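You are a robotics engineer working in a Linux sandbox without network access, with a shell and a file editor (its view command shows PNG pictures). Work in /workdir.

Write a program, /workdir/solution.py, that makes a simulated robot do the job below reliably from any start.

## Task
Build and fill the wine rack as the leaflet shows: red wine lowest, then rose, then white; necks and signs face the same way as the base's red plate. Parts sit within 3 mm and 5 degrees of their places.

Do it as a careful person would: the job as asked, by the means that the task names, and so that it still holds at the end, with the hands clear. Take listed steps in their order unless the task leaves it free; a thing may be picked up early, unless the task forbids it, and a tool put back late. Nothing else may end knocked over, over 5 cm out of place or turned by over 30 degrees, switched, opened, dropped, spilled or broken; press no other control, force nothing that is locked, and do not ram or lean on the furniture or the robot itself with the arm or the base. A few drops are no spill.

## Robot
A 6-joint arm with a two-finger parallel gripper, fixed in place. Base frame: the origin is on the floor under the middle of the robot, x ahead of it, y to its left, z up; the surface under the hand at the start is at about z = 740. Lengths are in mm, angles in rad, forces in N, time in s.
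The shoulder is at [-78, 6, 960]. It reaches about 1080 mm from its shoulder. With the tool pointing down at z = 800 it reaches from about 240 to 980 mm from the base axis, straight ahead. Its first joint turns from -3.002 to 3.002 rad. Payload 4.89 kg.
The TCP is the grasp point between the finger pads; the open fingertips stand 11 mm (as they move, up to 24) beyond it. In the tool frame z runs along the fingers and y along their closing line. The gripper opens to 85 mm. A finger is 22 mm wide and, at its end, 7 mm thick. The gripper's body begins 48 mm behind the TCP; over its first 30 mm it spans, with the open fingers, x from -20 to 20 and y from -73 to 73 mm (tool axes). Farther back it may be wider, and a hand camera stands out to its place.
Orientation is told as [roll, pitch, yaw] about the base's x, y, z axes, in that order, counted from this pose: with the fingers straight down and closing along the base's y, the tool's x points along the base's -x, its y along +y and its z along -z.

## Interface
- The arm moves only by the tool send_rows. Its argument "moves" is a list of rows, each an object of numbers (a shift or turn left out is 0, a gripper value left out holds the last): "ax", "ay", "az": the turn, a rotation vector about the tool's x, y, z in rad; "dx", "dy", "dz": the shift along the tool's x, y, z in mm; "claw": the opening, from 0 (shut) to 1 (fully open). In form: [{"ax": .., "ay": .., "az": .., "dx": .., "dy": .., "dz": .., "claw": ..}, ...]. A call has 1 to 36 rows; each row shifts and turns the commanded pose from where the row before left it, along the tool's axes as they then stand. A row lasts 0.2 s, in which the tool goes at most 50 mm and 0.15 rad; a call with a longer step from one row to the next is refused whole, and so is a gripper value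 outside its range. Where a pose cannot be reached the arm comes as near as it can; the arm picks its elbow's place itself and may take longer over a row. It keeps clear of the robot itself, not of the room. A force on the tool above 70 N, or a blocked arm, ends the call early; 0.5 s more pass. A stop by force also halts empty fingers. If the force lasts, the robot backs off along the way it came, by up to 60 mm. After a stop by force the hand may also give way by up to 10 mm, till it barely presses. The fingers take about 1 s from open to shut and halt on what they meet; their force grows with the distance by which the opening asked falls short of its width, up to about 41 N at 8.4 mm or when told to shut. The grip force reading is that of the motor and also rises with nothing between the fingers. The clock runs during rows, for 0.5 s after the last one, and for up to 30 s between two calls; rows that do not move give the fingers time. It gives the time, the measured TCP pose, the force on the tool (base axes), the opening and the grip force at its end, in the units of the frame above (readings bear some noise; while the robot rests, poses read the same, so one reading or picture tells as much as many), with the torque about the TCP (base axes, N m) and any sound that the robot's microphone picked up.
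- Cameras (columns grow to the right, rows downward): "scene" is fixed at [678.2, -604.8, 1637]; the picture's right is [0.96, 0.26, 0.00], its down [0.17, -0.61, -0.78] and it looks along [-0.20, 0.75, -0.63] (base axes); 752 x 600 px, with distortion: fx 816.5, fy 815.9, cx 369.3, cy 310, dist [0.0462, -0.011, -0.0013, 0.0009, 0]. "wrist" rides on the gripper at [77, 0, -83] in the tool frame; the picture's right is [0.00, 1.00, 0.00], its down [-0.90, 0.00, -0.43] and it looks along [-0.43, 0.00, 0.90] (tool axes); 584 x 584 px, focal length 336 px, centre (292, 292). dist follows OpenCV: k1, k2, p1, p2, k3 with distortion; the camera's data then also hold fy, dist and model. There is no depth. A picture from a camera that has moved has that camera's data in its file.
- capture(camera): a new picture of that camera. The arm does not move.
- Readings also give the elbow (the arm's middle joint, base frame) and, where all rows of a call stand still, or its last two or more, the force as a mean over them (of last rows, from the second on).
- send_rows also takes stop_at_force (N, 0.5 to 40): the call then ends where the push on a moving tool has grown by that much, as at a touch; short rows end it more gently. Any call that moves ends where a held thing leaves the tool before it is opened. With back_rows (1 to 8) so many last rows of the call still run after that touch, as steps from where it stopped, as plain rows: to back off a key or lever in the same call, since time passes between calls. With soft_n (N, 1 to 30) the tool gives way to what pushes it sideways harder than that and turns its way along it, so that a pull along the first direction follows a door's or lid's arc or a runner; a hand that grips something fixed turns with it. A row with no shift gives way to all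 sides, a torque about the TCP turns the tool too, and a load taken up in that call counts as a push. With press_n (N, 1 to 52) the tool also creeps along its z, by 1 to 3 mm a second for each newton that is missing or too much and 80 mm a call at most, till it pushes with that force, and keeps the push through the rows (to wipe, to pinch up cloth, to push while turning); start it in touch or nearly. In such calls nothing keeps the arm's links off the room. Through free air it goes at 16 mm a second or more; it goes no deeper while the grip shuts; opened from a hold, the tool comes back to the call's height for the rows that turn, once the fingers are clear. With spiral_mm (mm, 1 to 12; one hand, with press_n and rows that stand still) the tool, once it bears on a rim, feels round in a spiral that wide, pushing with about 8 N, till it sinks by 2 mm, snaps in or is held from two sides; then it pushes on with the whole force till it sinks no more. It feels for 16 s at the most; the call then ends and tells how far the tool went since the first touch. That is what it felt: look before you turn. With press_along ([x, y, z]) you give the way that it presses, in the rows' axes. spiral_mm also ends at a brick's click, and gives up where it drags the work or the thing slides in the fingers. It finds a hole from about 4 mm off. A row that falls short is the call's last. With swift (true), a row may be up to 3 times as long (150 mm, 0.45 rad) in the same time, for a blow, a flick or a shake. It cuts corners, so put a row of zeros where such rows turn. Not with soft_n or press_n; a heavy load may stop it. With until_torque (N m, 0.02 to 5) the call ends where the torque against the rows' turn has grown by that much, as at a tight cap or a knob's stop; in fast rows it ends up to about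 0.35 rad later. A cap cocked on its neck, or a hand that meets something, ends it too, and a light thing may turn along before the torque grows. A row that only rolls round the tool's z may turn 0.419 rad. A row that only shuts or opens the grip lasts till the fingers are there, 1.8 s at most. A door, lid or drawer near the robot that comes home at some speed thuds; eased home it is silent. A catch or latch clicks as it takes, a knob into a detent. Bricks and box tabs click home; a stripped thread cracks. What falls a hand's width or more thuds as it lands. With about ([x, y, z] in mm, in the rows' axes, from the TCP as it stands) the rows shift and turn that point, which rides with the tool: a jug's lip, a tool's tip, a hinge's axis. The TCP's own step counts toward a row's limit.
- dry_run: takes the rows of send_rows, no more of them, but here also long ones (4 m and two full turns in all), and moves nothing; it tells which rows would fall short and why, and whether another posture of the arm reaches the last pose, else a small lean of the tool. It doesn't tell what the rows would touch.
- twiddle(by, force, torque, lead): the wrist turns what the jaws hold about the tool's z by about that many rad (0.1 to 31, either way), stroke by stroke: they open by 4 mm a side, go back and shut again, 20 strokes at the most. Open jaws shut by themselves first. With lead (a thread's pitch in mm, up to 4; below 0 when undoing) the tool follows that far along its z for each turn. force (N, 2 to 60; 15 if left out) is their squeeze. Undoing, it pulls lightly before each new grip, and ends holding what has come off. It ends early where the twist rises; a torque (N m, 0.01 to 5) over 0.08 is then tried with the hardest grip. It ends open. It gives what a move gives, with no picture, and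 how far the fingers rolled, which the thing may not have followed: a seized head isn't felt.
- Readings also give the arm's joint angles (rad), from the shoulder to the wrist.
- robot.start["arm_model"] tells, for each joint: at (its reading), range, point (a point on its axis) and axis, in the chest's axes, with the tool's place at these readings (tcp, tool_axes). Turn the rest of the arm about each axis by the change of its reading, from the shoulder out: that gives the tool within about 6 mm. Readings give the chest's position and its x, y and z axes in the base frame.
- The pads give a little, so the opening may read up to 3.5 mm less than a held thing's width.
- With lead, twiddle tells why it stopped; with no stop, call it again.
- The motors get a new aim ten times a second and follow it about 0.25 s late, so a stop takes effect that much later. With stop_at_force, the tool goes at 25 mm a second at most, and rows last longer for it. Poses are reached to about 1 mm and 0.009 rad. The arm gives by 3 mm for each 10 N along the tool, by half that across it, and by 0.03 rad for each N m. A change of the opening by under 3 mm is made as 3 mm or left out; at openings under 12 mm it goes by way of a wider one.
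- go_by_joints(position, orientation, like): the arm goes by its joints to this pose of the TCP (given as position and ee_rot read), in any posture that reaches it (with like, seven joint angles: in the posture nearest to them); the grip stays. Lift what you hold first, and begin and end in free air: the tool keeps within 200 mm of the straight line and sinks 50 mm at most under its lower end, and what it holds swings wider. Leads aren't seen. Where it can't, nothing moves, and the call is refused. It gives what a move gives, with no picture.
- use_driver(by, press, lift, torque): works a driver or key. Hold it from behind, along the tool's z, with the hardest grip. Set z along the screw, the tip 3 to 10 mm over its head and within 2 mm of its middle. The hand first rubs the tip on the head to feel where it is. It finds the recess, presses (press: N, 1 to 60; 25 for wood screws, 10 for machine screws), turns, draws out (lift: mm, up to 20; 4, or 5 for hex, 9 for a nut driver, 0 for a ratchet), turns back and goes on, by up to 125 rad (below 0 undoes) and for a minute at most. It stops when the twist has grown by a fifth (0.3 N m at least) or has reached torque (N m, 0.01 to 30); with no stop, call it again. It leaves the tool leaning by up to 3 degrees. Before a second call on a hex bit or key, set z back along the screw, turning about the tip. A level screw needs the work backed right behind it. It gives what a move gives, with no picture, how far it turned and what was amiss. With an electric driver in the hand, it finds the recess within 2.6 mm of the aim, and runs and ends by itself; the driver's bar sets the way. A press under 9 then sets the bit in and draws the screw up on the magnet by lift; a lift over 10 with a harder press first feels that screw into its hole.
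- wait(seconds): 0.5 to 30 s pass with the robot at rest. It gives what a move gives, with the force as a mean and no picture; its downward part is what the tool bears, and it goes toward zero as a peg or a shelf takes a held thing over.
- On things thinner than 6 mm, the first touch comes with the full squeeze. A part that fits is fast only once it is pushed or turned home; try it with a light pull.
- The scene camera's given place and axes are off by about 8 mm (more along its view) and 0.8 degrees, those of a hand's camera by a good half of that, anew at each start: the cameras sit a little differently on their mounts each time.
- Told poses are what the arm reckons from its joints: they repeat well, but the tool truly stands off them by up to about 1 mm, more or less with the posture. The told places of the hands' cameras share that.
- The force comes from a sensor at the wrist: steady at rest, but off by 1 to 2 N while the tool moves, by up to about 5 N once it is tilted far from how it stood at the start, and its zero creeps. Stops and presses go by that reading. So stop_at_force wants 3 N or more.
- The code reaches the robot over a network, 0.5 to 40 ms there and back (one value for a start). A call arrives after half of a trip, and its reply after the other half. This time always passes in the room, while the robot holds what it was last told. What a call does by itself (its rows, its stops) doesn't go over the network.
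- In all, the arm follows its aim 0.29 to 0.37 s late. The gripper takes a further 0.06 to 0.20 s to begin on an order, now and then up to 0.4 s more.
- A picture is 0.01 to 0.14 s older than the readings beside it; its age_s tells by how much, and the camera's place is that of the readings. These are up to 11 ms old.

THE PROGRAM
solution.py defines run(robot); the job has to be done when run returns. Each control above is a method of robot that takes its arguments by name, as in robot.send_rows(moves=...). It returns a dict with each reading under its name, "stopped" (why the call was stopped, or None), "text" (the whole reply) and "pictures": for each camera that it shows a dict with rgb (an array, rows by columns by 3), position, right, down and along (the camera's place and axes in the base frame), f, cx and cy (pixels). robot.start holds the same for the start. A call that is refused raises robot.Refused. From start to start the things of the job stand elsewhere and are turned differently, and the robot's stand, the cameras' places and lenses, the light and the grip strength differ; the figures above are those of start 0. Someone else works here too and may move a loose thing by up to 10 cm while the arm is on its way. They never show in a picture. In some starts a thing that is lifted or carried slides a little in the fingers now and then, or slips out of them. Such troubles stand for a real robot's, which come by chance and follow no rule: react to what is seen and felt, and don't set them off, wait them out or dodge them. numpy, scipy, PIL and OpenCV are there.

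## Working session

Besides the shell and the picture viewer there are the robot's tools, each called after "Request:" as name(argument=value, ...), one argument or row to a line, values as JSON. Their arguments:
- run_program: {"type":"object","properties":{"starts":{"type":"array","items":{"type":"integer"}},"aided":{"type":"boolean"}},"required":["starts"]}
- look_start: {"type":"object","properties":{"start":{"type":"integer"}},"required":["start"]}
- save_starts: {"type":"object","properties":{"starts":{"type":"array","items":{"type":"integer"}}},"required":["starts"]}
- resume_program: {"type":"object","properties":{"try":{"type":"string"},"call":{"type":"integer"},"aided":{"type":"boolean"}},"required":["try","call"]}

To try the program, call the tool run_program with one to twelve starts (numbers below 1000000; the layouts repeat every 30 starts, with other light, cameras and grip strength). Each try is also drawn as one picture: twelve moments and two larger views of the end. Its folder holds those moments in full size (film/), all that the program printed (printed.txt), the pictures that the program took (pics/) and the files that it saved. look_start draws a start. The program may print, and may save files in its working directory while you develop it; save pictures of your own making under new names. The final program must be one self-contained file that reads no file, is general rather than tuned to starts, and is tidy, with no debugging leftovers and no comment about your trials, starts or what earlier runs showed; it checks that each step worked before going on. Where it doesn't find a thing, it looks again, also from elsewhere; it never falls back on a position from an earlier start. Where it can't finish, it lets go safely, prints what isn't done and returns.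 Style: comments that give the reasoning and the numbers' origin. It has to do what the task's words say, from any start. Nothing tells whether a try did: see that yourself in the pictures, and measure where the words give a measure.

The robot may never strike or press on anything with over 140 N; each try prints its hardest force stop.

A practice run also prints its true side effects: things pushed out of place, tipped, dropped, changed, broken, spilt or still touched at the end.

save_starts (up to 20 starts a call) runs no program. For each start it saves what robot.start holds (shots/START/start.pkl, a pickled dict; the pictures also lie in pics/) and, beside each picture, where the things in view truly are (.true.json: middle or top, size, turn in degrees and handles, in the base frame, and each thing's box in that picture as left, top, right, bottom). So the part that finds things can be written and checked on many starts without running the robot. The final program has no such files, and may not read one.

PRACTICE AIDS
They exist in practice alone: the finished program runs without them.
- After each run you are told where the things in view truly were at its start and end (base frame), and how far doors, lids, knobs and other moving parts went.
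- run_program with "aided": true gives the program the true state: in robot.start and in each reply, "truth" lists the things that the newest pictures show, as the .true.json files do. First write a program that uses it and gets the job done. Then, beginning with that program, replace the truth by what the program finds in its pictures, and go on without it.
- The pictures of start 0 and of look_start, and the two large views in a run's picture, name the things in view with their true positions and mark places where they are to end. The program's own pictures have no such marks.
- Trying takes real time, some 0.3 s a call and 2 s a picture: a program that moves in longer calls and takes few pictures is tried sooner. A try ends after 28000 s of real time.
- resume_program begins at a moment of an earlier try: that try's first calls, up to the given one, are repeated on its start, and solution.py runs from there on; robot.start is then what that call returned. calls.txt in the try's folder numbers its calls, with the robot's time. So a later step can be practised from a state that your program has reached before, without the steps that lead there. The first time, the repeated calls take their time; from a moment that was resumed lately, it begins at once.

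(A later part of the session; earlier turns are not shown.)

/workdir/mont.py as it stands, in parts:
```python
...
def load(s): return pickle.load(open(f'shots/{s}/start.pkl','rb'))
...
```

View /workdir/v/s0.png

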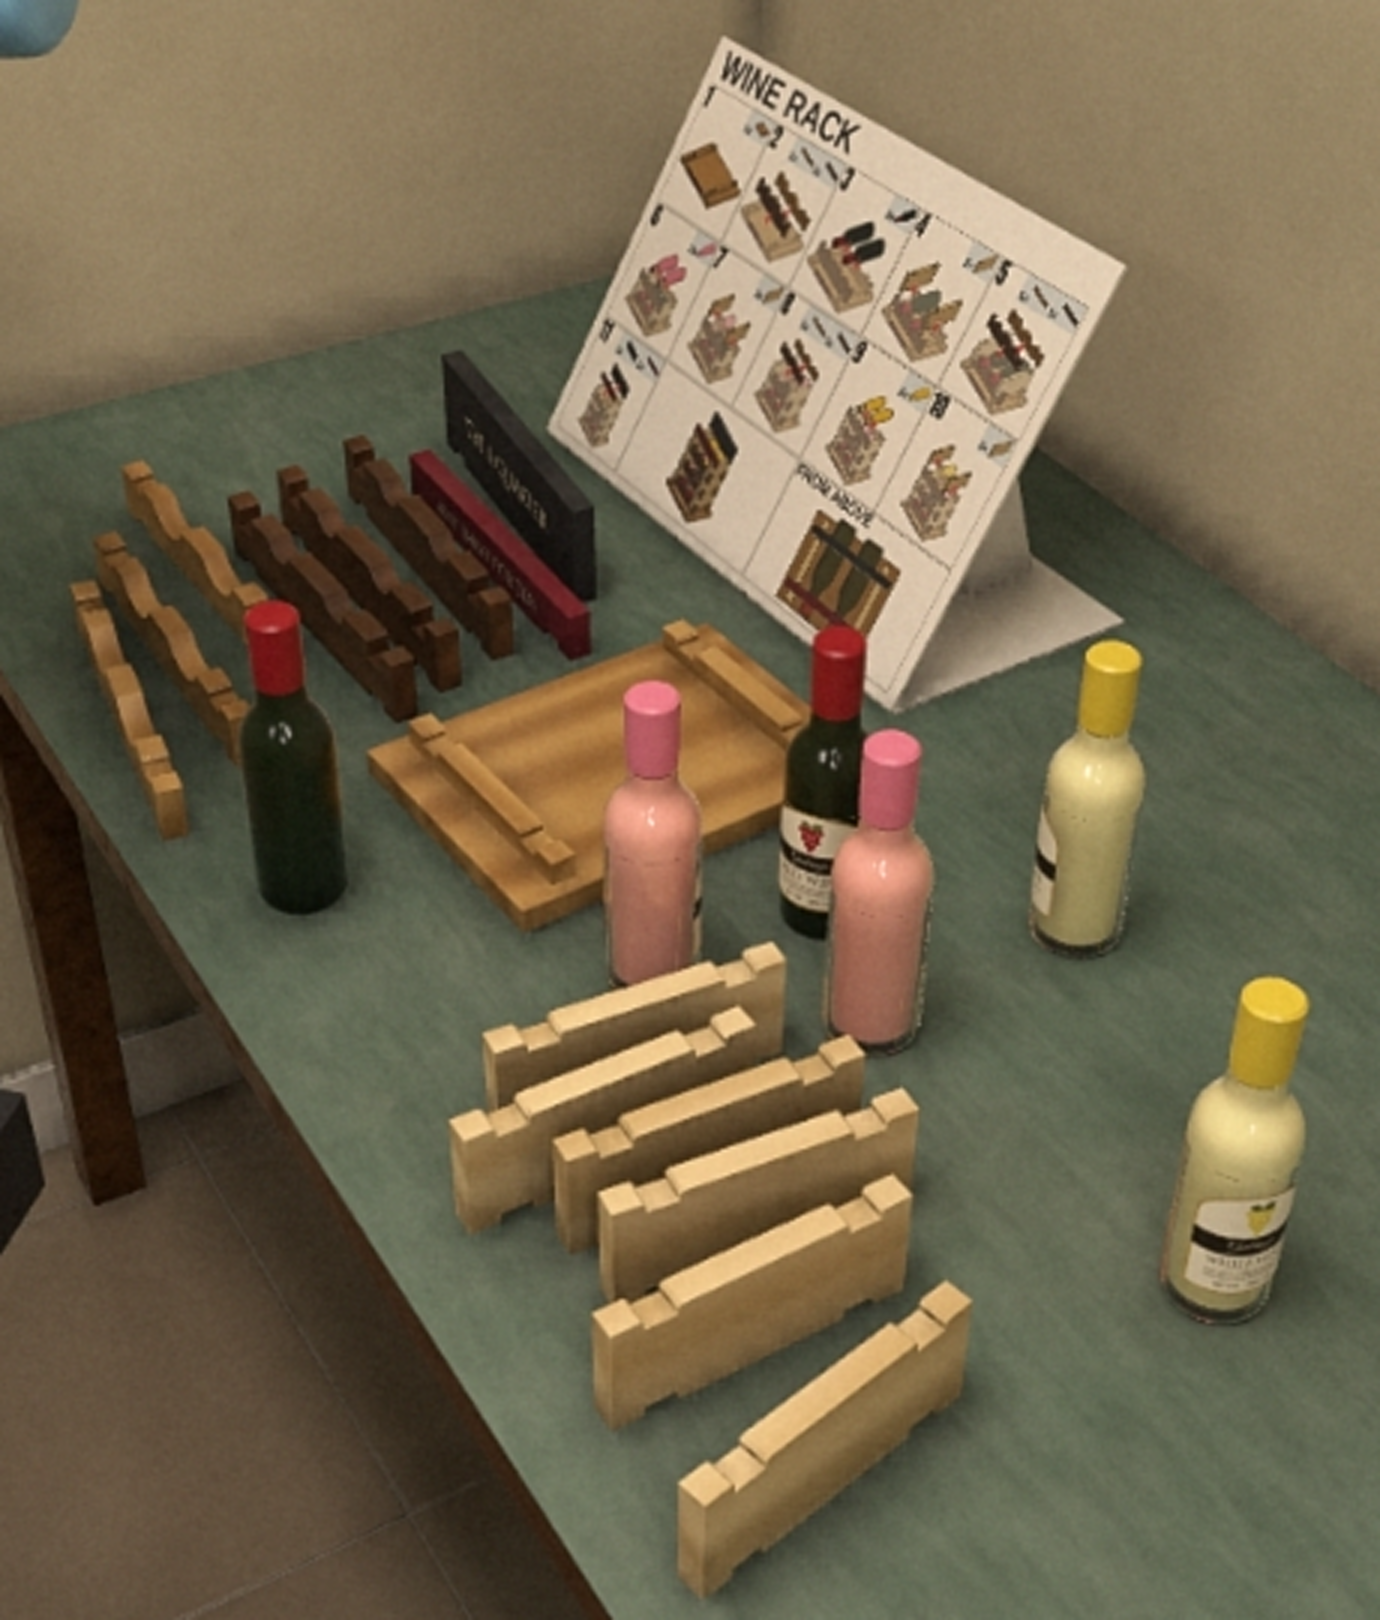

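View /workdir/v/m0.png

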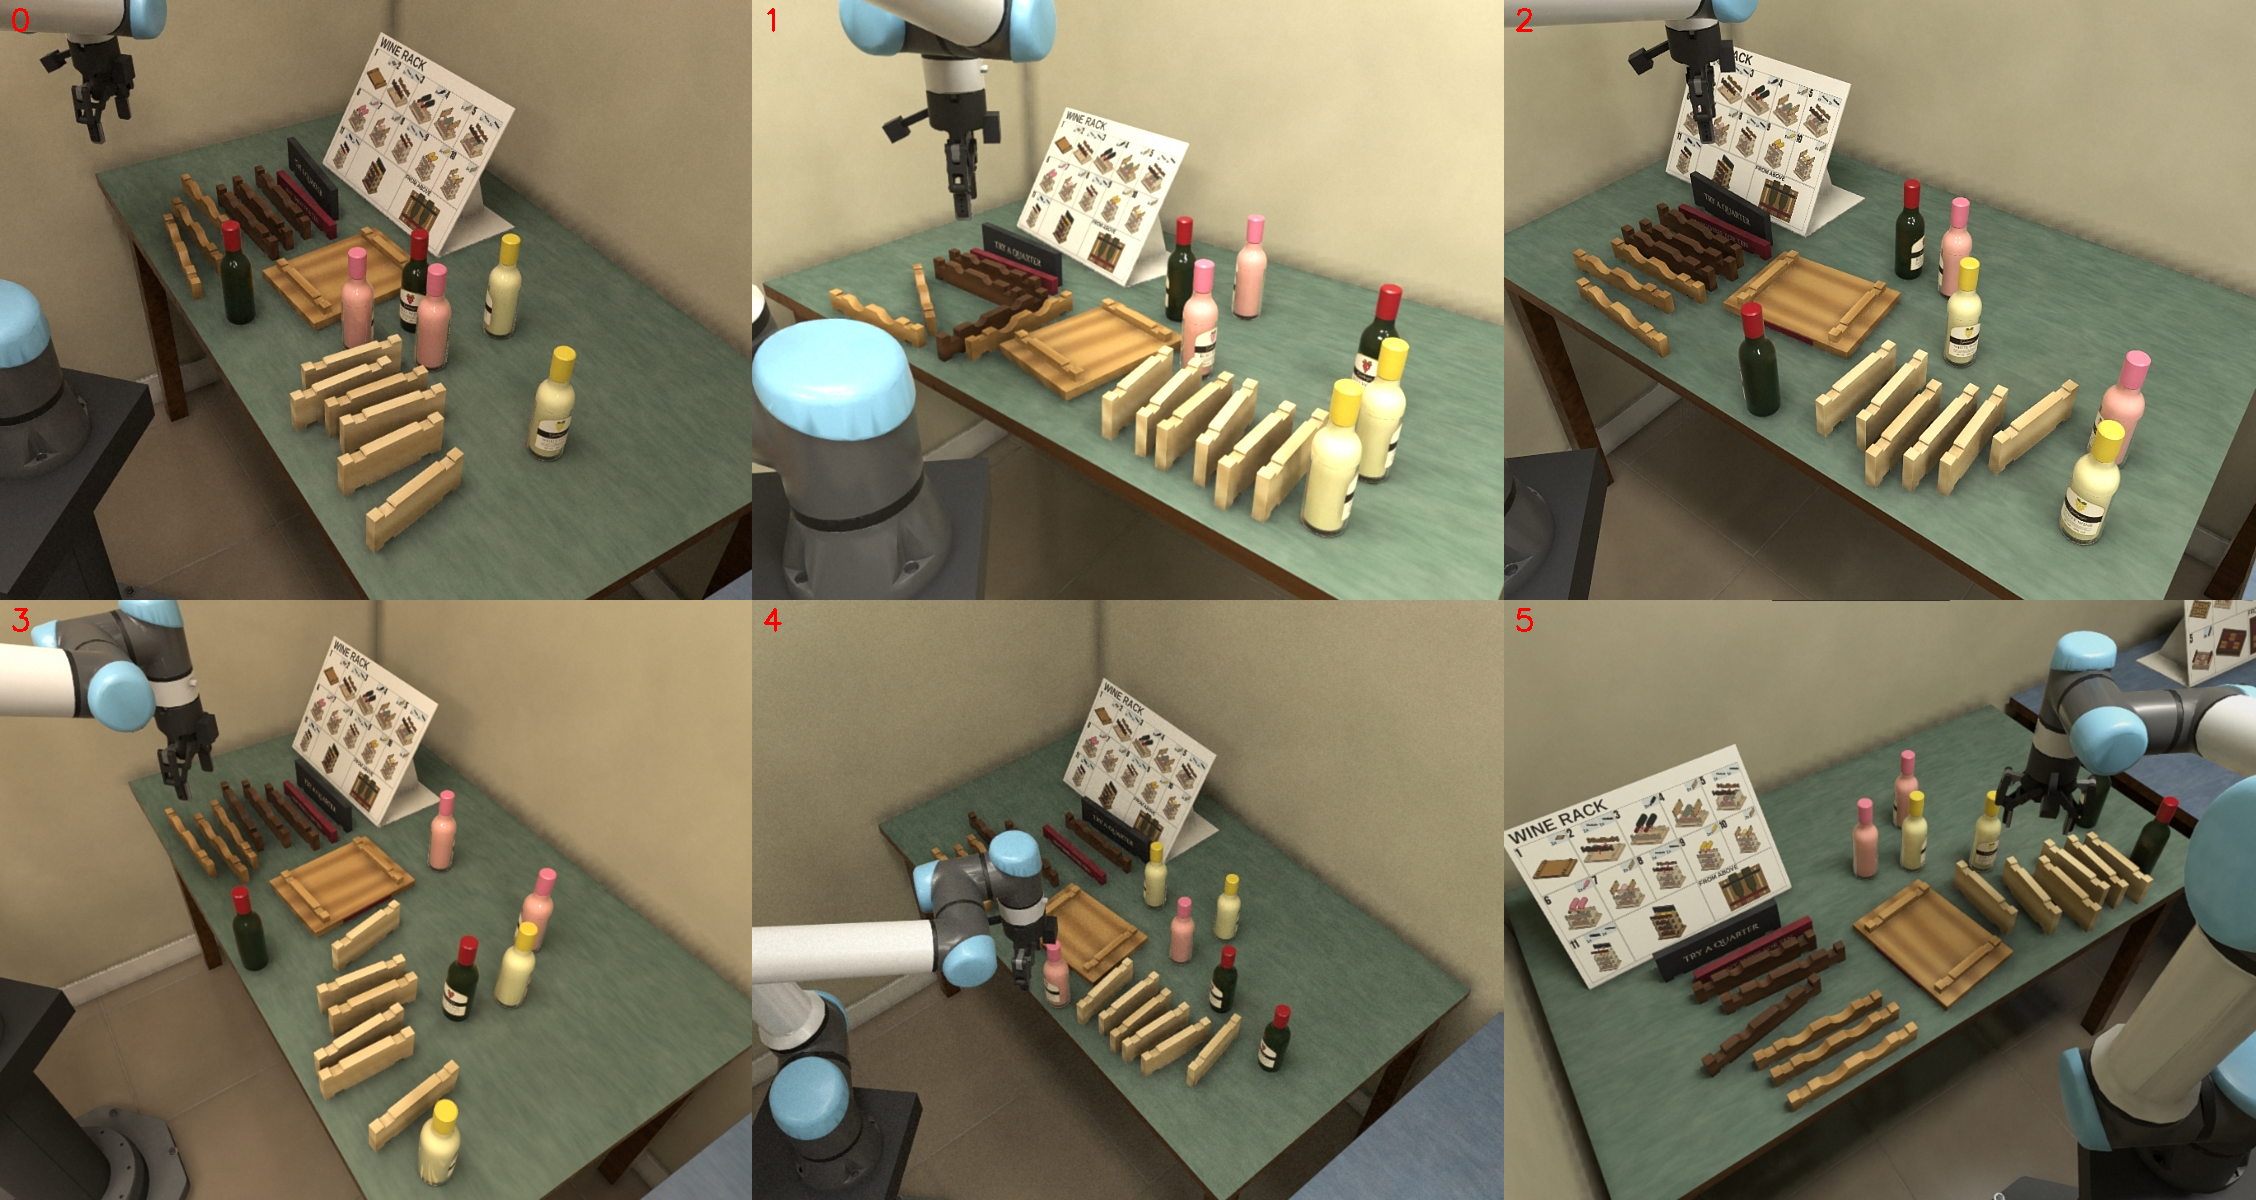

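View /workdir/v/m1.png

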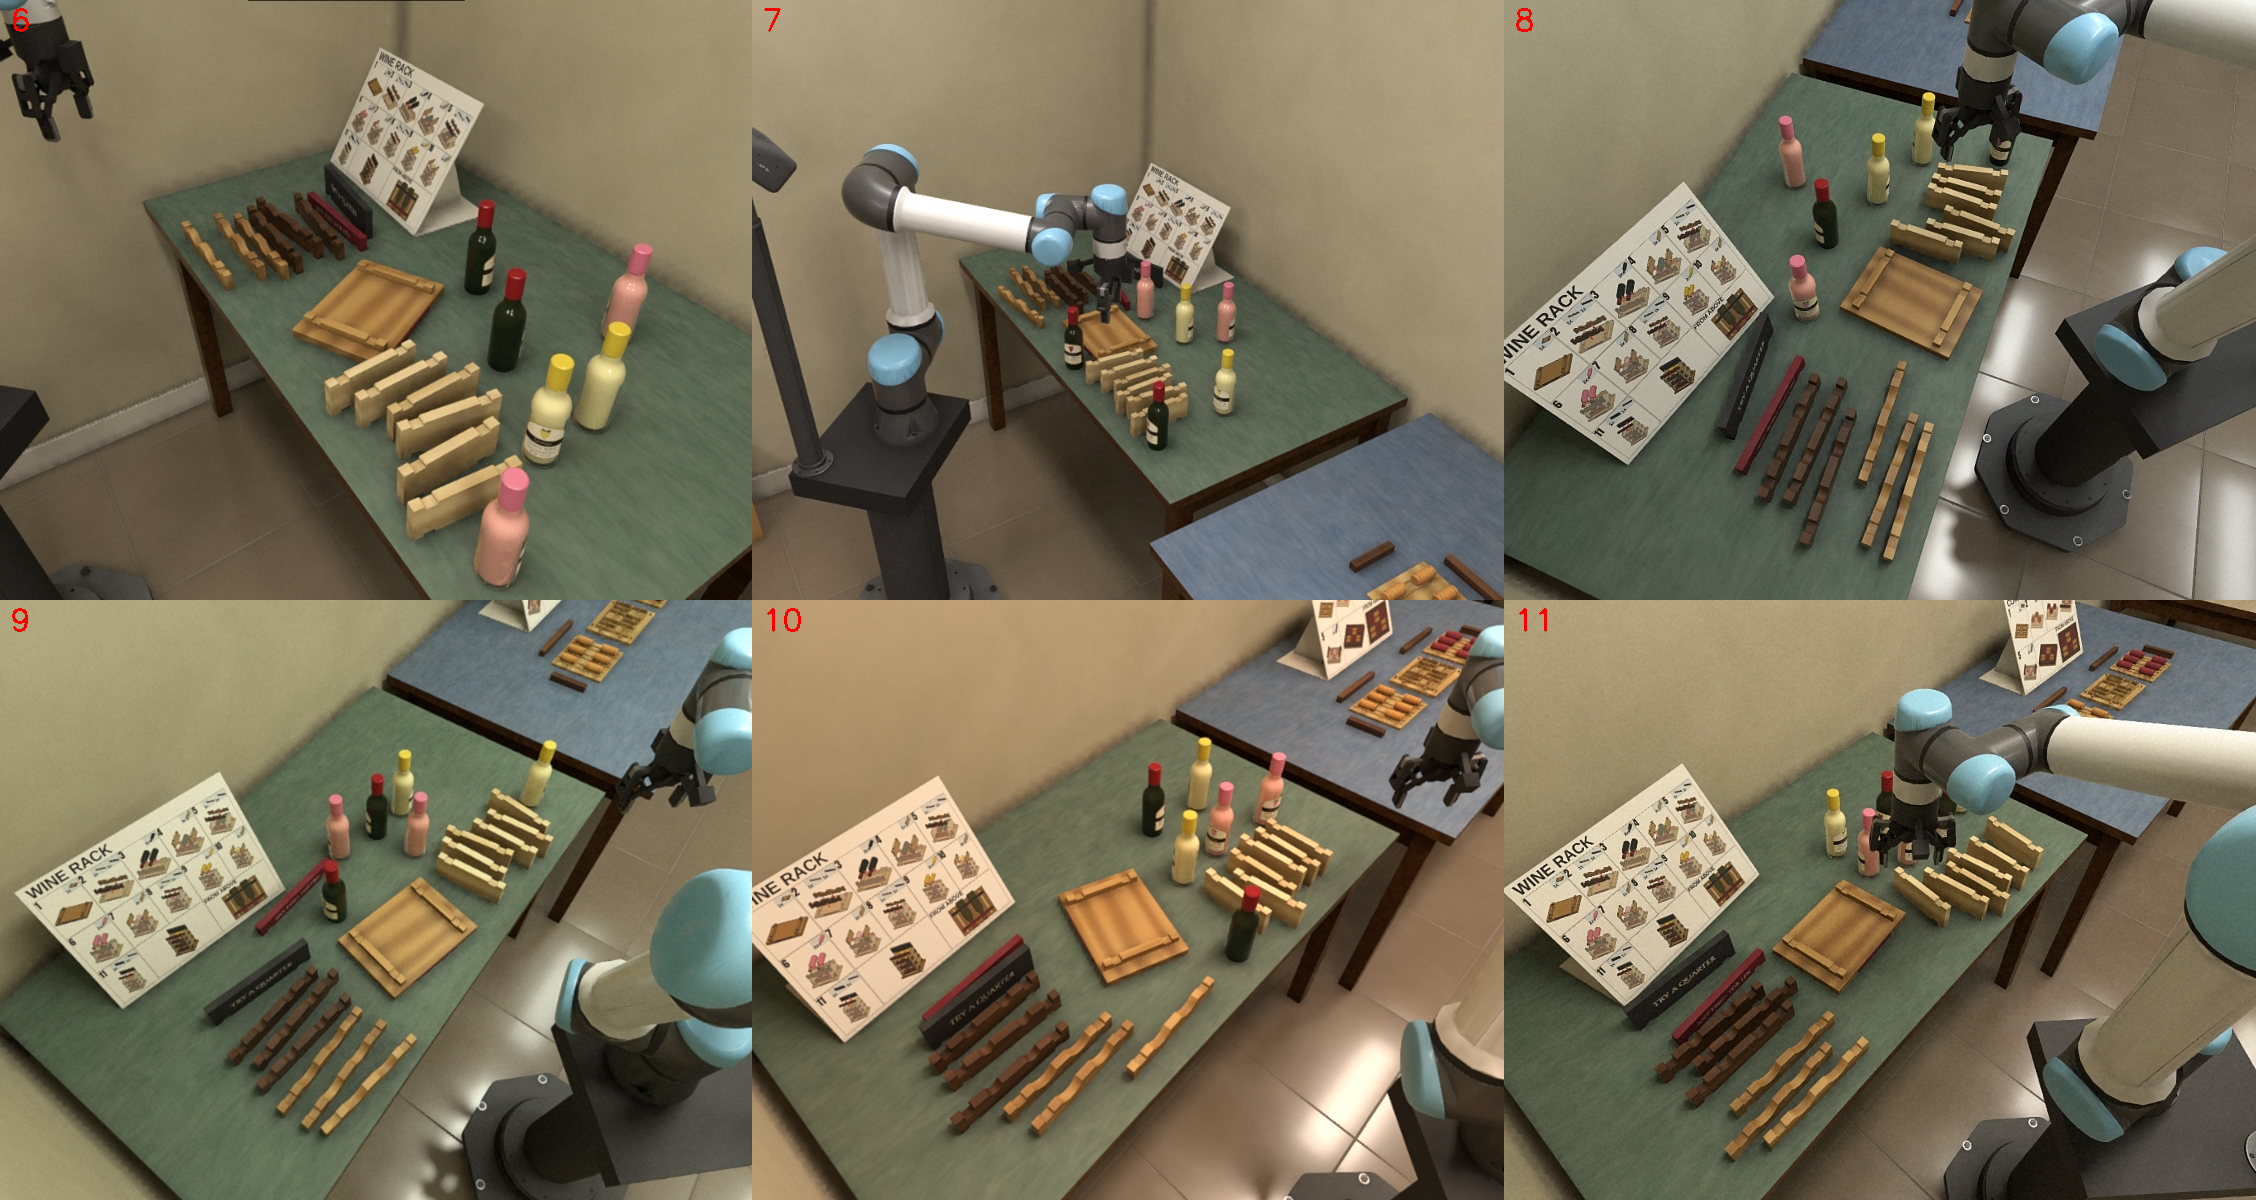

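View /workdir/v/m2.png

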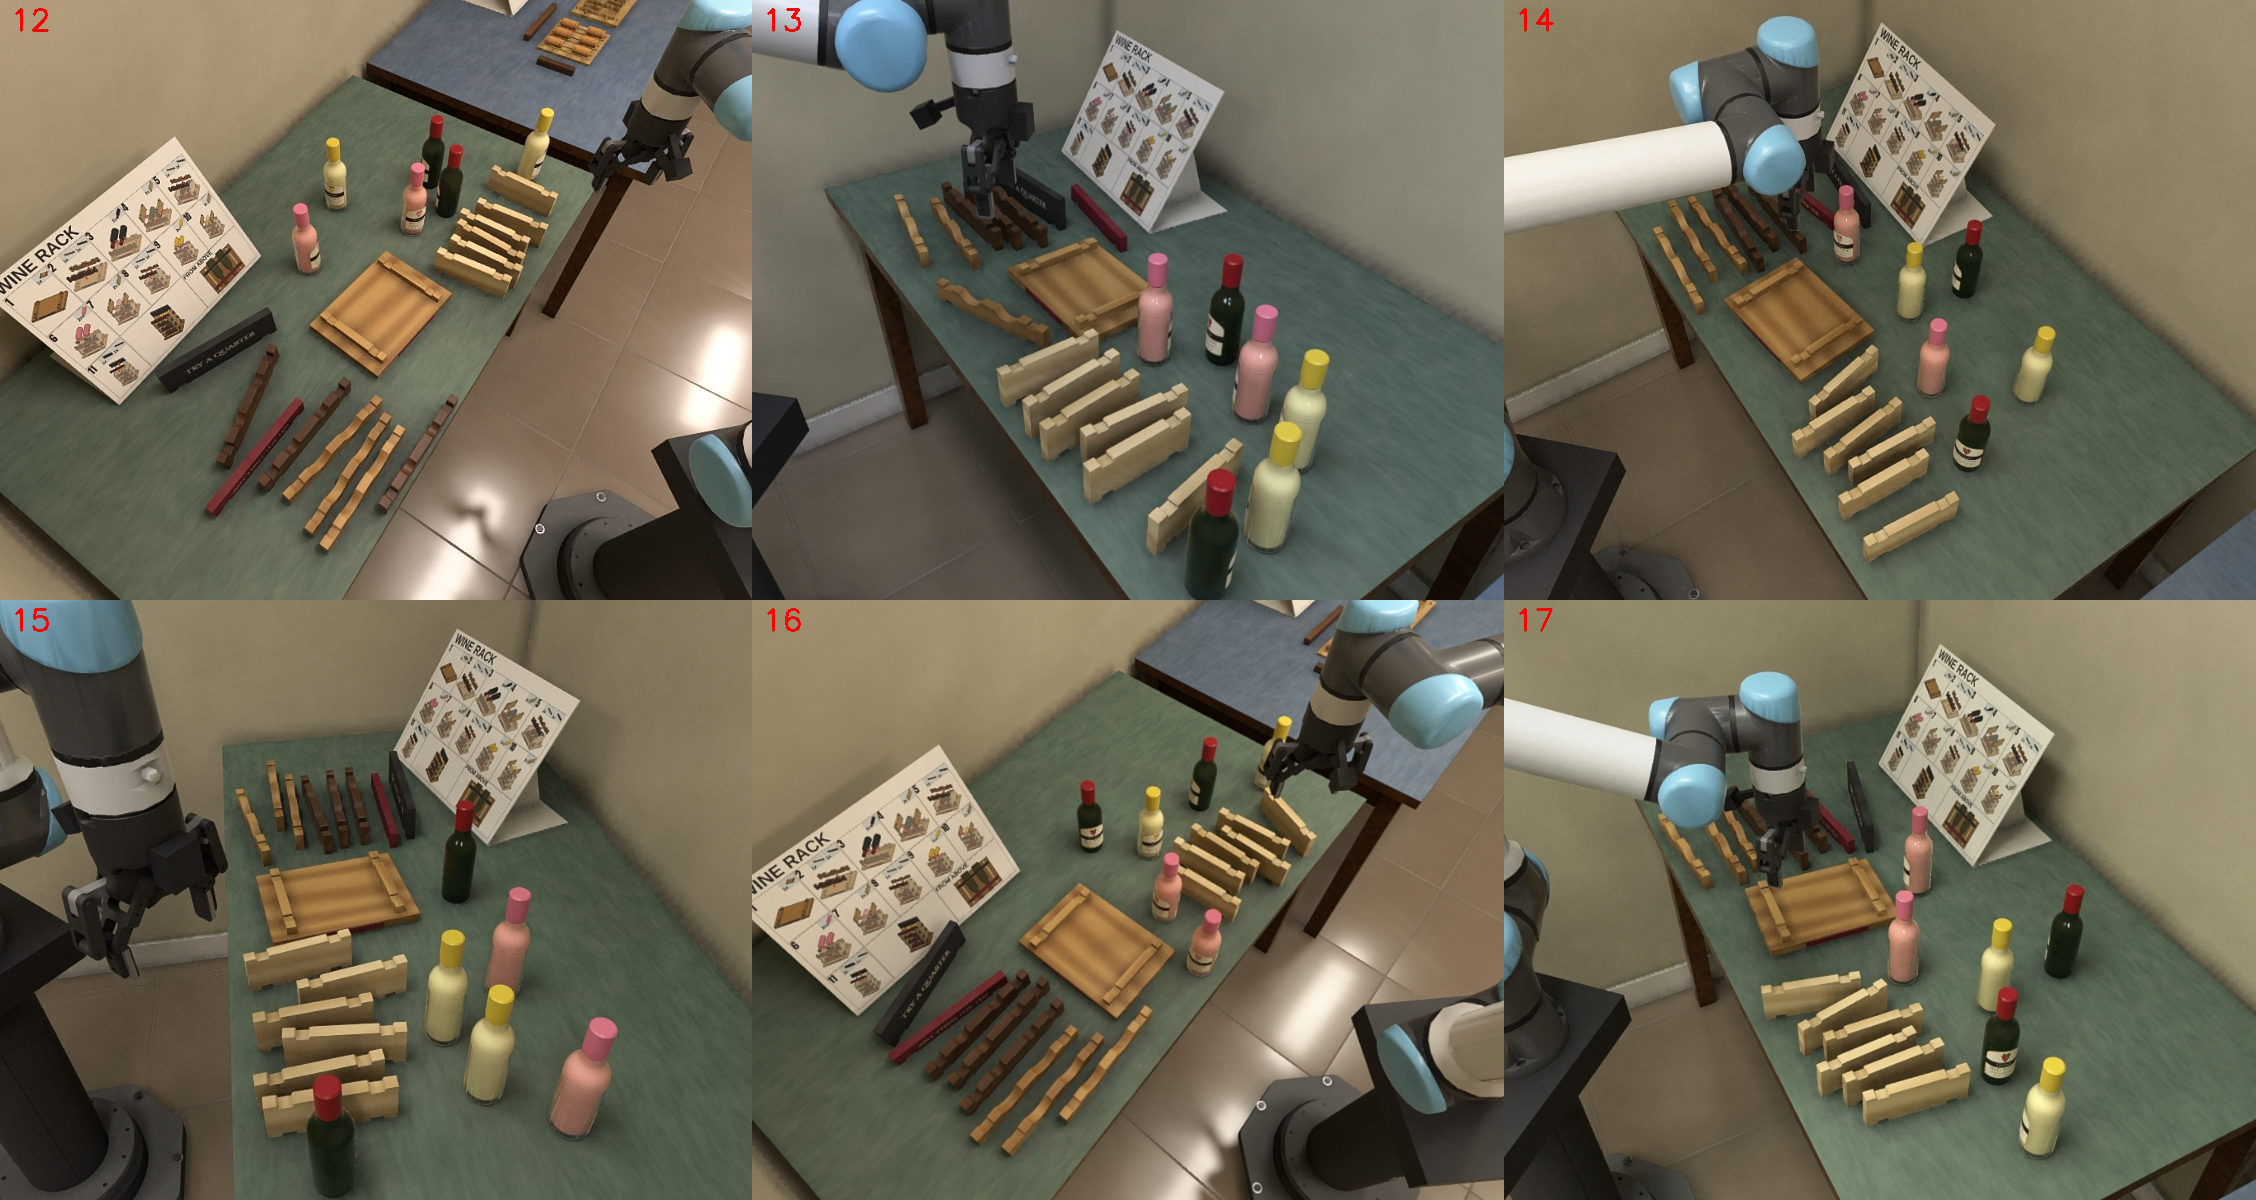

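```bash
cd /workdir; cat > tr.py <<'E'
import json,pickle,numpy as np
def truth(s):
    out={}
    for c in ('scene','wrist'):
        for t in json.load(open(f'shots/{s}/pics/000_{c}.true.json'))['things']:
            out[(t['name'],tuple(t['centre']))]=t
    return list(out.values())
if __name__=='__main__':
    names={}
    for s in range(30):
        T=truth(s)
        for t in T: names.setdefault(t['name'],set()).add((tuple(t['size']),tuple(t['foot_top_z']),tuple(sorted(t.keys()))))
        b=[t for t in T if t['name']=='rack base']
        print(s,len(T),[(t['centre'],t['yaw']) for t in b], [(t['name'],t['centre'],t['yaw']) for t in T if not any(k in t['name'] for k in ('rail','side','bottle','base'))])
    for k,v in names.items(): print(k,[x[:2] for x in v], set(x[2] for x in v))
E
python3 tr.py
```

```text
0 16 [([352.0, 521.0, 758.0], -131.0)] []
1 16 [([312.0, 459.0, 758.0], -146.0)] []
2 16 [([467.0, 451.0, 758.0], -39.0)] []
3 16 [([536.0, 536.0, 758.0], 50.0)] []
4 16 [([415.0, 598.0, 758.0], -37.0)] []
5 16 [([374.0, 399.0, 758.0], -126.0)] []
6 16 [([598.0, 474.0, 758.0], 72.0)] []
7 16 [([412.0, 558.0, 758.0], -46.0)] []
8 16 [([345.0, 371.0, 758.0], 38.0)] []
9 16 [([406.0, 373.0, 758.0], -57.0)] []
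10 16 [([527.0, 564.0, 758.0], -156.0)] []
11 16 [([426.0, 478.0, 758.0], -39.0)] []
12 16 [([538.0, 545.0, 758.0], -51.0)] []
13 16 [([477.0, 514.0, 758.0], -44.0)] []
14 16 [([364.0, 500.0, 758.0], -38.0)] []
15 16 [([417.0, 458.0, 758.0], 51.0)] []
16 16 [([345.0, 586.0, 758.0], -135.0)] []
17 16 [([369.0, 478.0, 758.0], 40.0)] []
18 16 [([529.0, 496.0, 758.0], -30.0)] []
19 16 [([417.0, 445.0, 758.0], -45.0)] []
20 16 [([445.0, 403.0, 758.0], -178.0)] []
21 16 [([506.0, 343.0, 758.0], -121.0)] []
22 16 [([431.0, 425.0, 758.0], -39.0)] []
23 16 [([473.0, 515.0, 758.0], 28.0)] []
24 16 [([622.0, 546.0, 758.0], 48.0)] []
25 16 [([437.0, 315.0, 758.0], -35.0)] []
26 16 [([480.0, 532.0, 758.0], -55.0)] []
27 16 [([405.0, 572.0, 758.0], -36.0)] []
28 16 [([468.0, 565.0, 758.0], -134.0)] []
29 16 [([639.0, 668.0, 758.0], 48.0)] []
rack base [((250.0, 180.0, 36.0), (740.0, 776.0)), ((250.0, 180.0, 36.0), (740.0, 776.0))] {('centre', 'foot_top_z', 'name', 'size', 'tilt', 'yaw'), ('box', 'centre', 'foot_top_z', 'name', 'size', 'tilt', 'yaw')}
dark neck rail [((236.0, 16.0, 44.0), (740.0, 784.0)), ((236.0, 16.0, 44.0), (740.0, 784.0))] {('centre', 'foot_top_z', 'name', 'size', 'tilt', 'yaw'), ('box', 'centre', 'foot_top_z', 'name', 'size', 'tilt', 'yaw')}
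oak bottle rail [((236.0, 16.0, 36.0), (740.0, 776.0)), ((236.0, 16.0, 36.0), (740.0, 776.0))] {('centre', 'foot_top_z', 'name', 'size', 'tilt', 'yaw'), ('box', 'centre', 'foot_top_z', 'name', 'size', 'tilt', 'yaw')}
red wine quarter bottle [((52.0, 52.0, 188.0), (740.0, 928.0)), ((52.0, 52.0, 188.0), (740.0, 928.0))] {('centre', 'foot_top_z', 'name', 'size', 'tilt', 'yaw'), ('box', 'centre', 'foot_top_z', 'name', 'size', 'tilt', 'yaw')}
pale side board [((162.0, 16.0, 66.0), (740.0, 806.0)), ((162.0, 16.0, 66.0), (740.0, 806.0))] {('centre', 'foot_top_z', 'name', 'size', 'tilt', 'yaw'), ('box', 'centre', 'foot_top_z', 'name', 'size', 'tilt', 'yaw')}
rose wine quarter bottle [((52.0, 52.0, 188.0), (740.0, 928.0)), ((52.0, 52.0, 188.0), (740.0, 928.0))] {('centre', 'foot_top_z', 'name', 'size', 'tilt', 'yaw'), ('box', 'centre', 'foot_top_z', 'name', 'size', 'tilt', 'yaw')}
white wine quarter bottle [((52.0, 52.0, 188.0), (740.0, 928.0)), ((52.0, 52.0, 188.0), (740.0, 928.0))] {('centre', 'foot_top_z', 'name', 'size', 'tilt', 'yaw'), ('box', 'centre', 'foot_top_z', 'name', 'size', 'tilt', 'yaw')}
```

```bash
cd /workdir; cat > geo.py <<'E'
import numpy as np, cv2, pickle
def ray(c,u,v):
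    K=np.array([[c['f'],0,c['cx']],[0,c.get('fy',c['f']),c['cy']],[0,0,1.]])
    d=np.array(c.get('dist',[0,0,0,0,0]),float)
    x,y=cv2.undistortPoints(np.array([[[u,v]]],float),K,d)[0,0]
    return np.array(c['right'])*x+np.array(c['down'])*y+np.array(c['along'])
def onz(c,u,v,z):
    r=ray(c,u,v); p=np.array(c['position']); return p+r*(z-p[2])/r[2]
def load(s): return pickle.load(open(f'shots/{s}/start.pkl','rb'))
E
python3 -c "
from geo import *
c=load(0)['pictures']['scene']
for u,v in [(323,163),(438,255),(513,227),(96,175),(367,600),(752,300)]: print(onz(c,u,v,740))
for z in (950,970,990,1010): print(z,onz(c,381,32,z),onz(c,515,109,z))
print(onz(c,291,139,806),onz(c,334,189,806),onz(c,281,172,776),onz(c,332,223,776))
"
cat > solution.py <<'E'
import numpy as np, pickle, time
from scipy.spatial.transform import Rotation as Rot
R0=np.diag([-1.,1,-1])
def pose(r): return np.array(r['position'],float), Rot.from_euler('xyz',r['ee_rot']).as_matrix()@R0
CAMP=np.array([77,0,-83.]); CAMR=np.array([[0,1,0],[-0.9023,0,-0.4311],[-0.4311,0,0.9023]]).T
def run(robot):
    st={'r':robot.start}
    print([m for m in dir(robot) if not m.startswith('_')])
    def move(p,R):
        p0,Ra=pose(st['r'])
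        rv=Rot.from_matrix(Ra.T@R).as_rotvec()
        n=int(max(1,np.ceil(np.linalg.norm(p-p0)/45),np.ceil(np.linalg.norm(rv)/0.14)))
        rows=[]
        for i in range(n):
            Ri=Ra@Rot.from_rotvec(rv*i/n).as_matrix()
            d=Ri.T@(p-p0)/n
            rows.append(dict(dx=d[0],dy=d[1],dz=d[2],ax=rv[0]/n,ay=rv[1]/n,az=rv[2]/n))
        t=time.time()
        st['r']=robot.send_rows(moves=rows)
        p1,R1=pose(st['r'])
        print('move',n,np.round(p1-p,1),np.round(Rot.from_matrix(R1@R.T).as_rotvec(),4),st['r']['stopped'],list(st['r'].get('pictures',{})),st['r']['joint angles'],round(time.time()-t,2))
    shots=[]
    def look(eye,at,up):
        eye=np.array(eye,float); a=np.array(at)-eye; a/=np.linalg.norm(a)
        d=-np.array(up,float); d-=a*(a@d); d/=np.linalg.norm(d)
        Rc=np.array([np.cross(d,a),d,a]).T
        R=Rot.from_matrix(Rc@CAMR.T).as_matrix()
        move(eye-R@CAMP,R)
        print(robot.wait(seconds=0.5)['position'])
        t=time.time()
        r=robot.capture(camera='wrist'); st['r']=r
        print(time.time()-t)
        shots.append(r)
    move(np.array([100,500,1150.]),R0)
    print(st['r']['text'])
    print(st['r'].keys())
    Rz=Rot.from_euler('z',-2.3).as_matrix()
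    move(np.array([200,550,1150.]),Rot.from_euler('z',-1.2).as_matrix()@R0)
    move(np.array([200,550,1150.]),Rz@R0)
    look([230,700,1080],[380,850,870],[1,1,2])
    look([270,740,1020],[380,850,870],[1,1,2])
    look([230,850,1040],[300,920,930],[1,1,2])
    look([330,780,1040],[400,850,930],[1,1,2])
    look([400,720,1040],[470,790,930],[1,1,2])
    look([380,700,1000],[430,750,840],[1,1,2])
    print(shots[-1]['text'])
    pickle.dump(shots,open('shots.pkl','wb'))
E
```

```text
[153.13618843 933.44350523 740.        ]
[471.44037161 652.75856879 740.        ]
[595.70865706 785.60376972 740.        ]
[-304.53967783  751.03702048  740.        ]
[531.97306849 -77.69633947 740.        ]
[1027.45751501  660.58512531  740.        ]
950 [ 219.99452324 1181.87635938  950.        ] [564.96587913 865.92712933 950.        ]
970 [ 233.33383843 1129.86249156  970.        ] [568.26236009 823.11120125 970.        ]
990 [ 246.67315362 1077.84862375  990.        ] [571.55884105 780.29527318 990.        ]
1010 [ 260.01246881 1025.83475594 1010.        ] [ 574.855322    737.47934511 1010.        ]
[ 92.97730605 902.34281671 806.        ] [244.2467458  726.97490973 806.        ] [100.70844215 811.72516729 776.        ] [262.05417228 653.26620703 776.        ]
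```

```bash
cd /workdir; python3 - <<'E'
s=open('solution.py').read()
a=s.index("    look([230,700,1080]"); b=s.index("    print(shots[-1]['text'])")
s=s[:a]+'''    C=np.array([362,849,870.]); U=np.array([.75,-.66,0]); V=np.array([.33,.375,.866]); N=np.array([-.57,-.65,.5])
    look(C+N*330,C-V*40,V)
    for u,v in [(-120,70),(0,70),(120,70),(120,-20),(0,-20),(-120,-20),(-120,-70),(0,-70),(120,-70)]:
        P=C+U*u+V*v
        e=P+N*165+V*(30 if v<0 else -20)
        look(e,P-V*40,V)
    move(np.array([200,600,1100.]),Rz@R0)
    look([60,580,1050],[150,680,740],[1,1,2])
    look([-120,400,950],[100,620,740],[1,1,2])
    look([350,520,1100],[350,521,740],[1,1,0])
'''+s[b:]
open('solution.py','w').write(s)
E
```

```text
(no output)
```

Request:
run_program(
  starts=[0],
  aided=true,
)

```text
start 0: the program crashed; ended at 8 s after 6 calls; force stops 0; side effects: none; picture: runs/004_start0/film.png
truly, at the start (base frame, mm): rack base middle [352.0, 521.0, 758.0], turned -131.0 degrees; dark neck rail middle [119.0, 625.0, 762.0], turned -42.0 degrees; oak bottle rail middle [44.0, 493.0, 758.0], turned -53.0 degrees; red wine quarter bottle middle [205.0, 374.0, 834.0], turned -144.0 degrees; red wine quarter bottle middle [497.0, 431.0, 834.0], turned -12.0 degrees; pale side board middle [432.0, 268.0, 773.0], turned 41.0 degrees; pale side board middle [432.0, 211.0, 773.0], turned 45.0 degrees; dark neck rail middle [136.0, 665.0, 762.0], turned -43.0 degrees; oak bottle rail middle [45.0, 561.0, 758.0], turned -45.0 degrees; rose wine quarter bottle middle [416.0, 357.0, 834.0], turned 137.0 degrees; rose wine quarter bottle middle [540.0, 347.0, 834.0], turned 150.0 degrees; pale side board middle [486.0, 208.0, 773.0], turned 42.0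 degrees; pale side board middle [518.0, 180.0, 773.0], turned 40.0 degrees; dark neck rail middle [161.0, 712.0, 762.0], turned -46.0 degrees; oak bottle rail middle [27.0, 654.0, 758.0], turned 137.0 degrees; white wine quarter bottle middle [735.0, 211.0, 834.0], turned 29.0 degrees
truly, at the end (base frame, mm): rack base middle [352.0, 521.0, 758.0], turned -131.0 degrees; dark neck rail middle [119.0, 625.0, 762.0], turned -42.0 degrees; oak bottle rail middle [44.0, 493.0, 758.0], turned -53.0 degrees; red wine quarter bottle middle [205.0, 374.0, 834.0], turned -144.0 degrees; red wine quarter bottle middle [497.0, 431.0, 834.0], turned -12.0 degrees; pale side board middle [432.0, 268.0, 773.0], turned 41.0 degrees; pale side board middle [432.0, 211.0, 773.0], turned 45.0 degrees; dark neck rail middle [136.0, 665.0, 762.0], turned -43.0 degrees; oak bottle rail middle [45.0, 561.0, 758.0], turned -45.0 degrees; rose wine quarter bottle middle [416.0, 357.0, 834.0], turned 137.0 degrees; rose wine quarter bottle middle [540.0, 347.0, 834.0], turned 150.0 degrees; pale side board middle [486.0, 208.0, 773.0], turned 42.0 degrees; pale side board middle [518.0, 180.0, 773.0], turned 40.0 degrees; dark neck rail middle [161.0, 712.0, 762.0], turned -46.0 degrees; oak bottle rail middle [27.0, 654.0, 758.0], turned 137.0 degrees; white wine quarter bottle middle [735.0, 211.0, 834.0], turned 29.0 degrees
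['Refused', 'start']
move 5 [ 0.3 -0.6  0.8] [ 0.002  0.002 -0.   ] None [] [1.218, -0.023, 0.0, 1.573, 1.552, 1.569, 1.218] 0.69
clock: 1.7
position: [100.3, 499.4, 1150.8]
ee_rot: [0.002, 0.002, 0.0]
contact_force: [0.3, 0.1, 0.1]
ft_torque: [-0.05, 0.04, -0.03]
gripper_width: 85.1
grasp_force: 0.1
joint angles: [1.218, -0.023, 0.0, 1.573, 1.552, 1.569, 1.218]
elbow: [49.9, -6.8, 1385.1]
joints allow a turn about the tool's z of: [1.745, -4.189]
chest position: [0.2, -0.1, 960.0]
chest axes: [[1.0, -0.0001, 0.0], [0.0001, 1.0, 0.0], [0.0, 0.0, 1.0]]
dict_keys(['stopped', 'text', 'clock', 'position', 'ee_rot', 'contact_force', 'ft_torque', 'gripper_width', 'grasp_force', 'joint angles', 'elbow', "joints allow a turn about the tool's z of", 'chest position', 'chest axes', 'truth', 'pictures'])
move 9 [0.2 0.5 0.3] [-0.0039 -0.0037 -0.003 ] None [] [1.086, 0.145, 0.0, 1.396, 1.539, 1.576, 2.288] 0.92
move 8 [ 1.6 -0.9 -0.1] [0.    0.    0.321] None [] [1.079, 0.14, 0.0, 1.403, 1.543, 1.571, 3.06] 0.8
move 11 [ -13.6 -130.2  197.3] [-1.1082  0.7006  0.2668] None [] [1.079, 0.115, 0.0, 1.473, 1.653, 1.566, 3.058] 0.7
[204.0, 553.8, 1140.4]
0.9163572788238525
Traceback (most recent call last):
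  File "solution.py", line 45, in run
    look(e,P-V*40,V)
    ~~~~^^^^^^^^^^^^
  File "solution.py", line 28, in look
    move(eye-R@CAMP,R)
    ~~~~^^^^^^^^^^^^^^
  File "solution.py", line 10, in move
    p0,Ra=pose(st['r'])
          ~~~~^^^^^^^^^
  File "solution.py", line 4, in pose
    def pose(r): return np.array(r['position'],float), Rot.from_euler('xyz',r['ee_rot']).as_matrix()@R0
                                 ~^^^^^^^^^^^^
KeyError: 'position'
```

```bash
cd /workdir; sed -i "s/r=robot.capture(camera='wrist'); st\['r'\]=r/r=robot.capture(camera='wrist')/; s/'z',-2.3/'z',0.85/; s/'z',-1.2/'z',0.4/; s/print(robot.wait(seconds=0.5)\['position'\])/st['r']=robot.wait(seconds=0.5); print(np.round(st['r']['position']-eye+R@CAMP,1))/" solution.py; ls -R runs/004_start0 | head -40; cat runs/004_start0/calls.txt
```

```text
runs/004_start0:
calls.txt
film
film.png
pics
printed.txt
solution.py

runs/004_start0/film:
00_0s.png
01_0s.png
02_0s.png
03_6s.png
04_6s.png
05_6s.png
06_6s.png
07_6s.png
08_6s.png
09_8s.png
10_8s.png
11_8s.png

runs/004_start0/pics:
000_scene.json
000_scene.png
000_wrist.json
000_wrist.png
007_wrist.json
007_wrist.png
1 1.7 s send_rows
2 4.1 s send_rows
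3 6.1 s send_rows
4 7.0 s send_rows
5 8.0 s wait
6 8.0 s capture
```

Request:
run_program(
  starts=[0],
  aided=true,
)

```text
start 0: the program ran to its end; ended at 47 s after 43 calls; force stops 0; side effects: none; picture: runs/005_start0/film.png
truly, at the start (base frame, mm): rack base middle [352.0, 521.0, 758.0], turned -131.0 degrees; dark neck rail middle [119.0, 625.0, 762.0], turned -42.0 degrees; oak bottle rail middle [44.0, 493.0, 758.0], turned -53.0 degrees; red wine quarter bottle middle [205.0, 374.0, 834.0], turned -144.0 degrees; red wine quarter bottle middle [497.0, 431.0, 834.0], turned -12.0 degrees; pale side board middle [432.0, 268.0, 773.0], turned 41.0 degrees; pale side board middle [432.0, 211.0, 773.0], turned 45.0 degrees; dark neck rail middle [136.0, 665.0, 762.0], turned -43.0 degrees; oak bottle rail middle [45.0, 561.0, 758.0], turned -45.0 degrees; rose wine quarter bottle middle [416.0, 357.0, 834.0], turned 137.0 degrees; rose wine quarter bottle middle [540.0, 347.0, 834.0], turned 150.0 degrees; pale side board middle [486.0, 208.0, 773.0], turned 42.0 degrees; pale side board middle [518.0, 180.0, 773.0], turned 40.0 degrees; dark neck rail middle [161.0, 712.0, 762.0], turned -46.0 degrees; oak bottle rail middle [27.0, 654.0, 758.0], turned 137.0 degrees; white wine quarter bottle middle [735.0, 211.0, 834.0], turned 29.0 degrees
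truly, at the end (base frame, mm): rack base middle [352.0, 521.0, 758.0], turned -131.0 degrees; dark neck rail middle [119.0, 625.0, 762.0], turned -42.0 degrees; oak bottle rail middle [44.0, 493.0, 758.0], turned -53.0 degrees; red wine quarter bottle middle [205.0, 375.0, 834.0], turned -143.0 degrees; red wine quarter bottle middle [497.0, 431.0, 834.0], turned -12.0 degrees; pale side board middle [432.0, 268.0, 773.0], turned 41.0 degrees; pale side board middle [432.0, 211.0, 773.0], turned 45.0 degrees; dark neck rail middle [136.0, 665.0, 762.0], turned -43.0 degrees; oak bottle rail middle [45.0, 561.0, 758.0], turned -45.0 degrees; rose wine quarter bottle middle [416.0, 357.0, 834.0], turned 137.0 degrees; rose wine quarter bottle middle [540.0, 347.0, 834.0], turned 150.0 degrees; pale side board middle [486.0, 208.0, 773.0], turned 42.0 degrees; pale side board middle [518.0, 180.0, 773.0], turned 40.0 degrees; dark neck rail middle [161.0, 712.0, 762.0], turned -46.0 degrees; oak bottle rail middle [27.0, 654.0, 758.0], turned 137.0 degrees; white wine quarter bottle middle [735.0, 211.0, 834.0], turned 29.0 degrees
573, 0.237] 0.54
move 23 [ -4.7 -32.5  49.4] [-0.3201 -0.3499  0.5876] stopped in row 20: the arm was blocked; the commanded pose is now the measured one [] [1.038, 0.529, 0.0, 2.159, 3.924, 1.299, 2.581] 1.63
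[ -4.6 -32.7  49.3]
1.047919511795044
move 6 [ -25.2 -226.3  100.5] [-0.3087 -0.3421  0.5626] stopped in row 2: the arm was blocked (forearm on something outside); the commanded pose is now the measured one [] [1.061, 0.524, 0.0, 2.124, 3.897, 1.335, 2.611] 0.89
[ -25.3 -226.2  100.7]
0.8188180923461914
move 6 [-112.  -143.1  101.6] [-0.2945 -0.3358  0.5513] stopped in row 2: the arm was blocked; the commanded pose is now the measured one [] [1.063, 0.534, 0.0, 2.108, 3.908, 1.346, 2.628] 0.49
[-112.  -143.2  101.6]
1.1114096641540527
move 6 [-176.8  -51.   115.3] [-0.2377 -0.3068  0.4746] stopped in row 3: the arm was blocked (forearm on something outside); the commanded pose is now the measured one [] [1.054, 0.56, 0.0, 2.047, 3.922, 1.389, 2.704] 0.92
[-176.8  -51.1  115.3]
0.8146307468414307
move 5 [-35.2  -4.7  41.1] [-0.0048 -0.1185  0.1454] None [] [1.011, 0.81, 0.0, 1.883, 3.852, 1.627, 3.06] 0.56
[-35.3  -4.6  41.1]
1.135983943939209
move 3 [ 50.2 -75.1  36.4] [-0.0149 -0.1212  0.1454] None [] [1.028, 0.824, 0.0, 1.859, 3.836, 1.648, 3.061] 0.37
[ 50.1 -75.1  36.3]
0.7469346523284912
move 5 [ 127.7 -139.8   32.3] [-0.0215 -0.1316  0.1454] None [] [1.065, 0.845, 0.0, 1.824, 3.822, 1.684, 3.063] 0.4
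[ 128.  -139.8   32.3]
0.8463573455810547
move 5 [ 131.4 -110.    68.6] [-0.0381 -0.1437  0.1462] None [] [1.098, 0.867, 0.0, 1.794, 3.81, 1.723, 3.061] 0.38
[ 131.8 -110.    68.6]
1.0142433643341064
move 2 [ 38.8 -28.1  59.8] [-0.0453 -0.1457  0.1466] None [] [1.107, 0.887, 0.0, 1.784, 3.81, 1.733, 3.058] 0.38
[ 38.9 -28.   60. ]
0.7827653884887695
move 3 [-38.1  38.8  46.8] [-0.047  -0.1362  0.134 ] None [] [1.079, 0.902, 0.0, 1.803, 3.841, 1.717, 3.06] 0.4
[-38.1  38.9  46.8]
0.9889254570007324
move 22 [ 0.6 -1.  -0.2] [ 0.0015 -0.0013  0.004 ] None [] [1.121, 0.26, 0.0, 1.384, 1.646, 1.571, 0.267] 1.83
move 23 [-0.6 -0.   0.3] [-0.0004  0.0036  0.0011] None [] [1.536, 0.375, 0.0, 2.168, 3.255, 2.087, -2.601] 2.14
[-0.7 -0.   0.4]
0.7923305034637451
move 5 [33.6 33.4 18.3] [-0.0957  0.0977  0.008 ] None [] [1.922, 0.799, 0.0, 2.274, 4.044, 2.62, -2.604] 0.59
[33.8 33.3 18. ]
0.9524950981140137
move 9 [-7.7  1.  -2.3] [ 0.0105 -0.0083 -0.0061] None [] [0.866, 0.063, 0.0, 2.112, 2.634, 1.606, -3.063] 0.97
[-8.1  1.1 -2.5]
0.6807012557983398
taken
```

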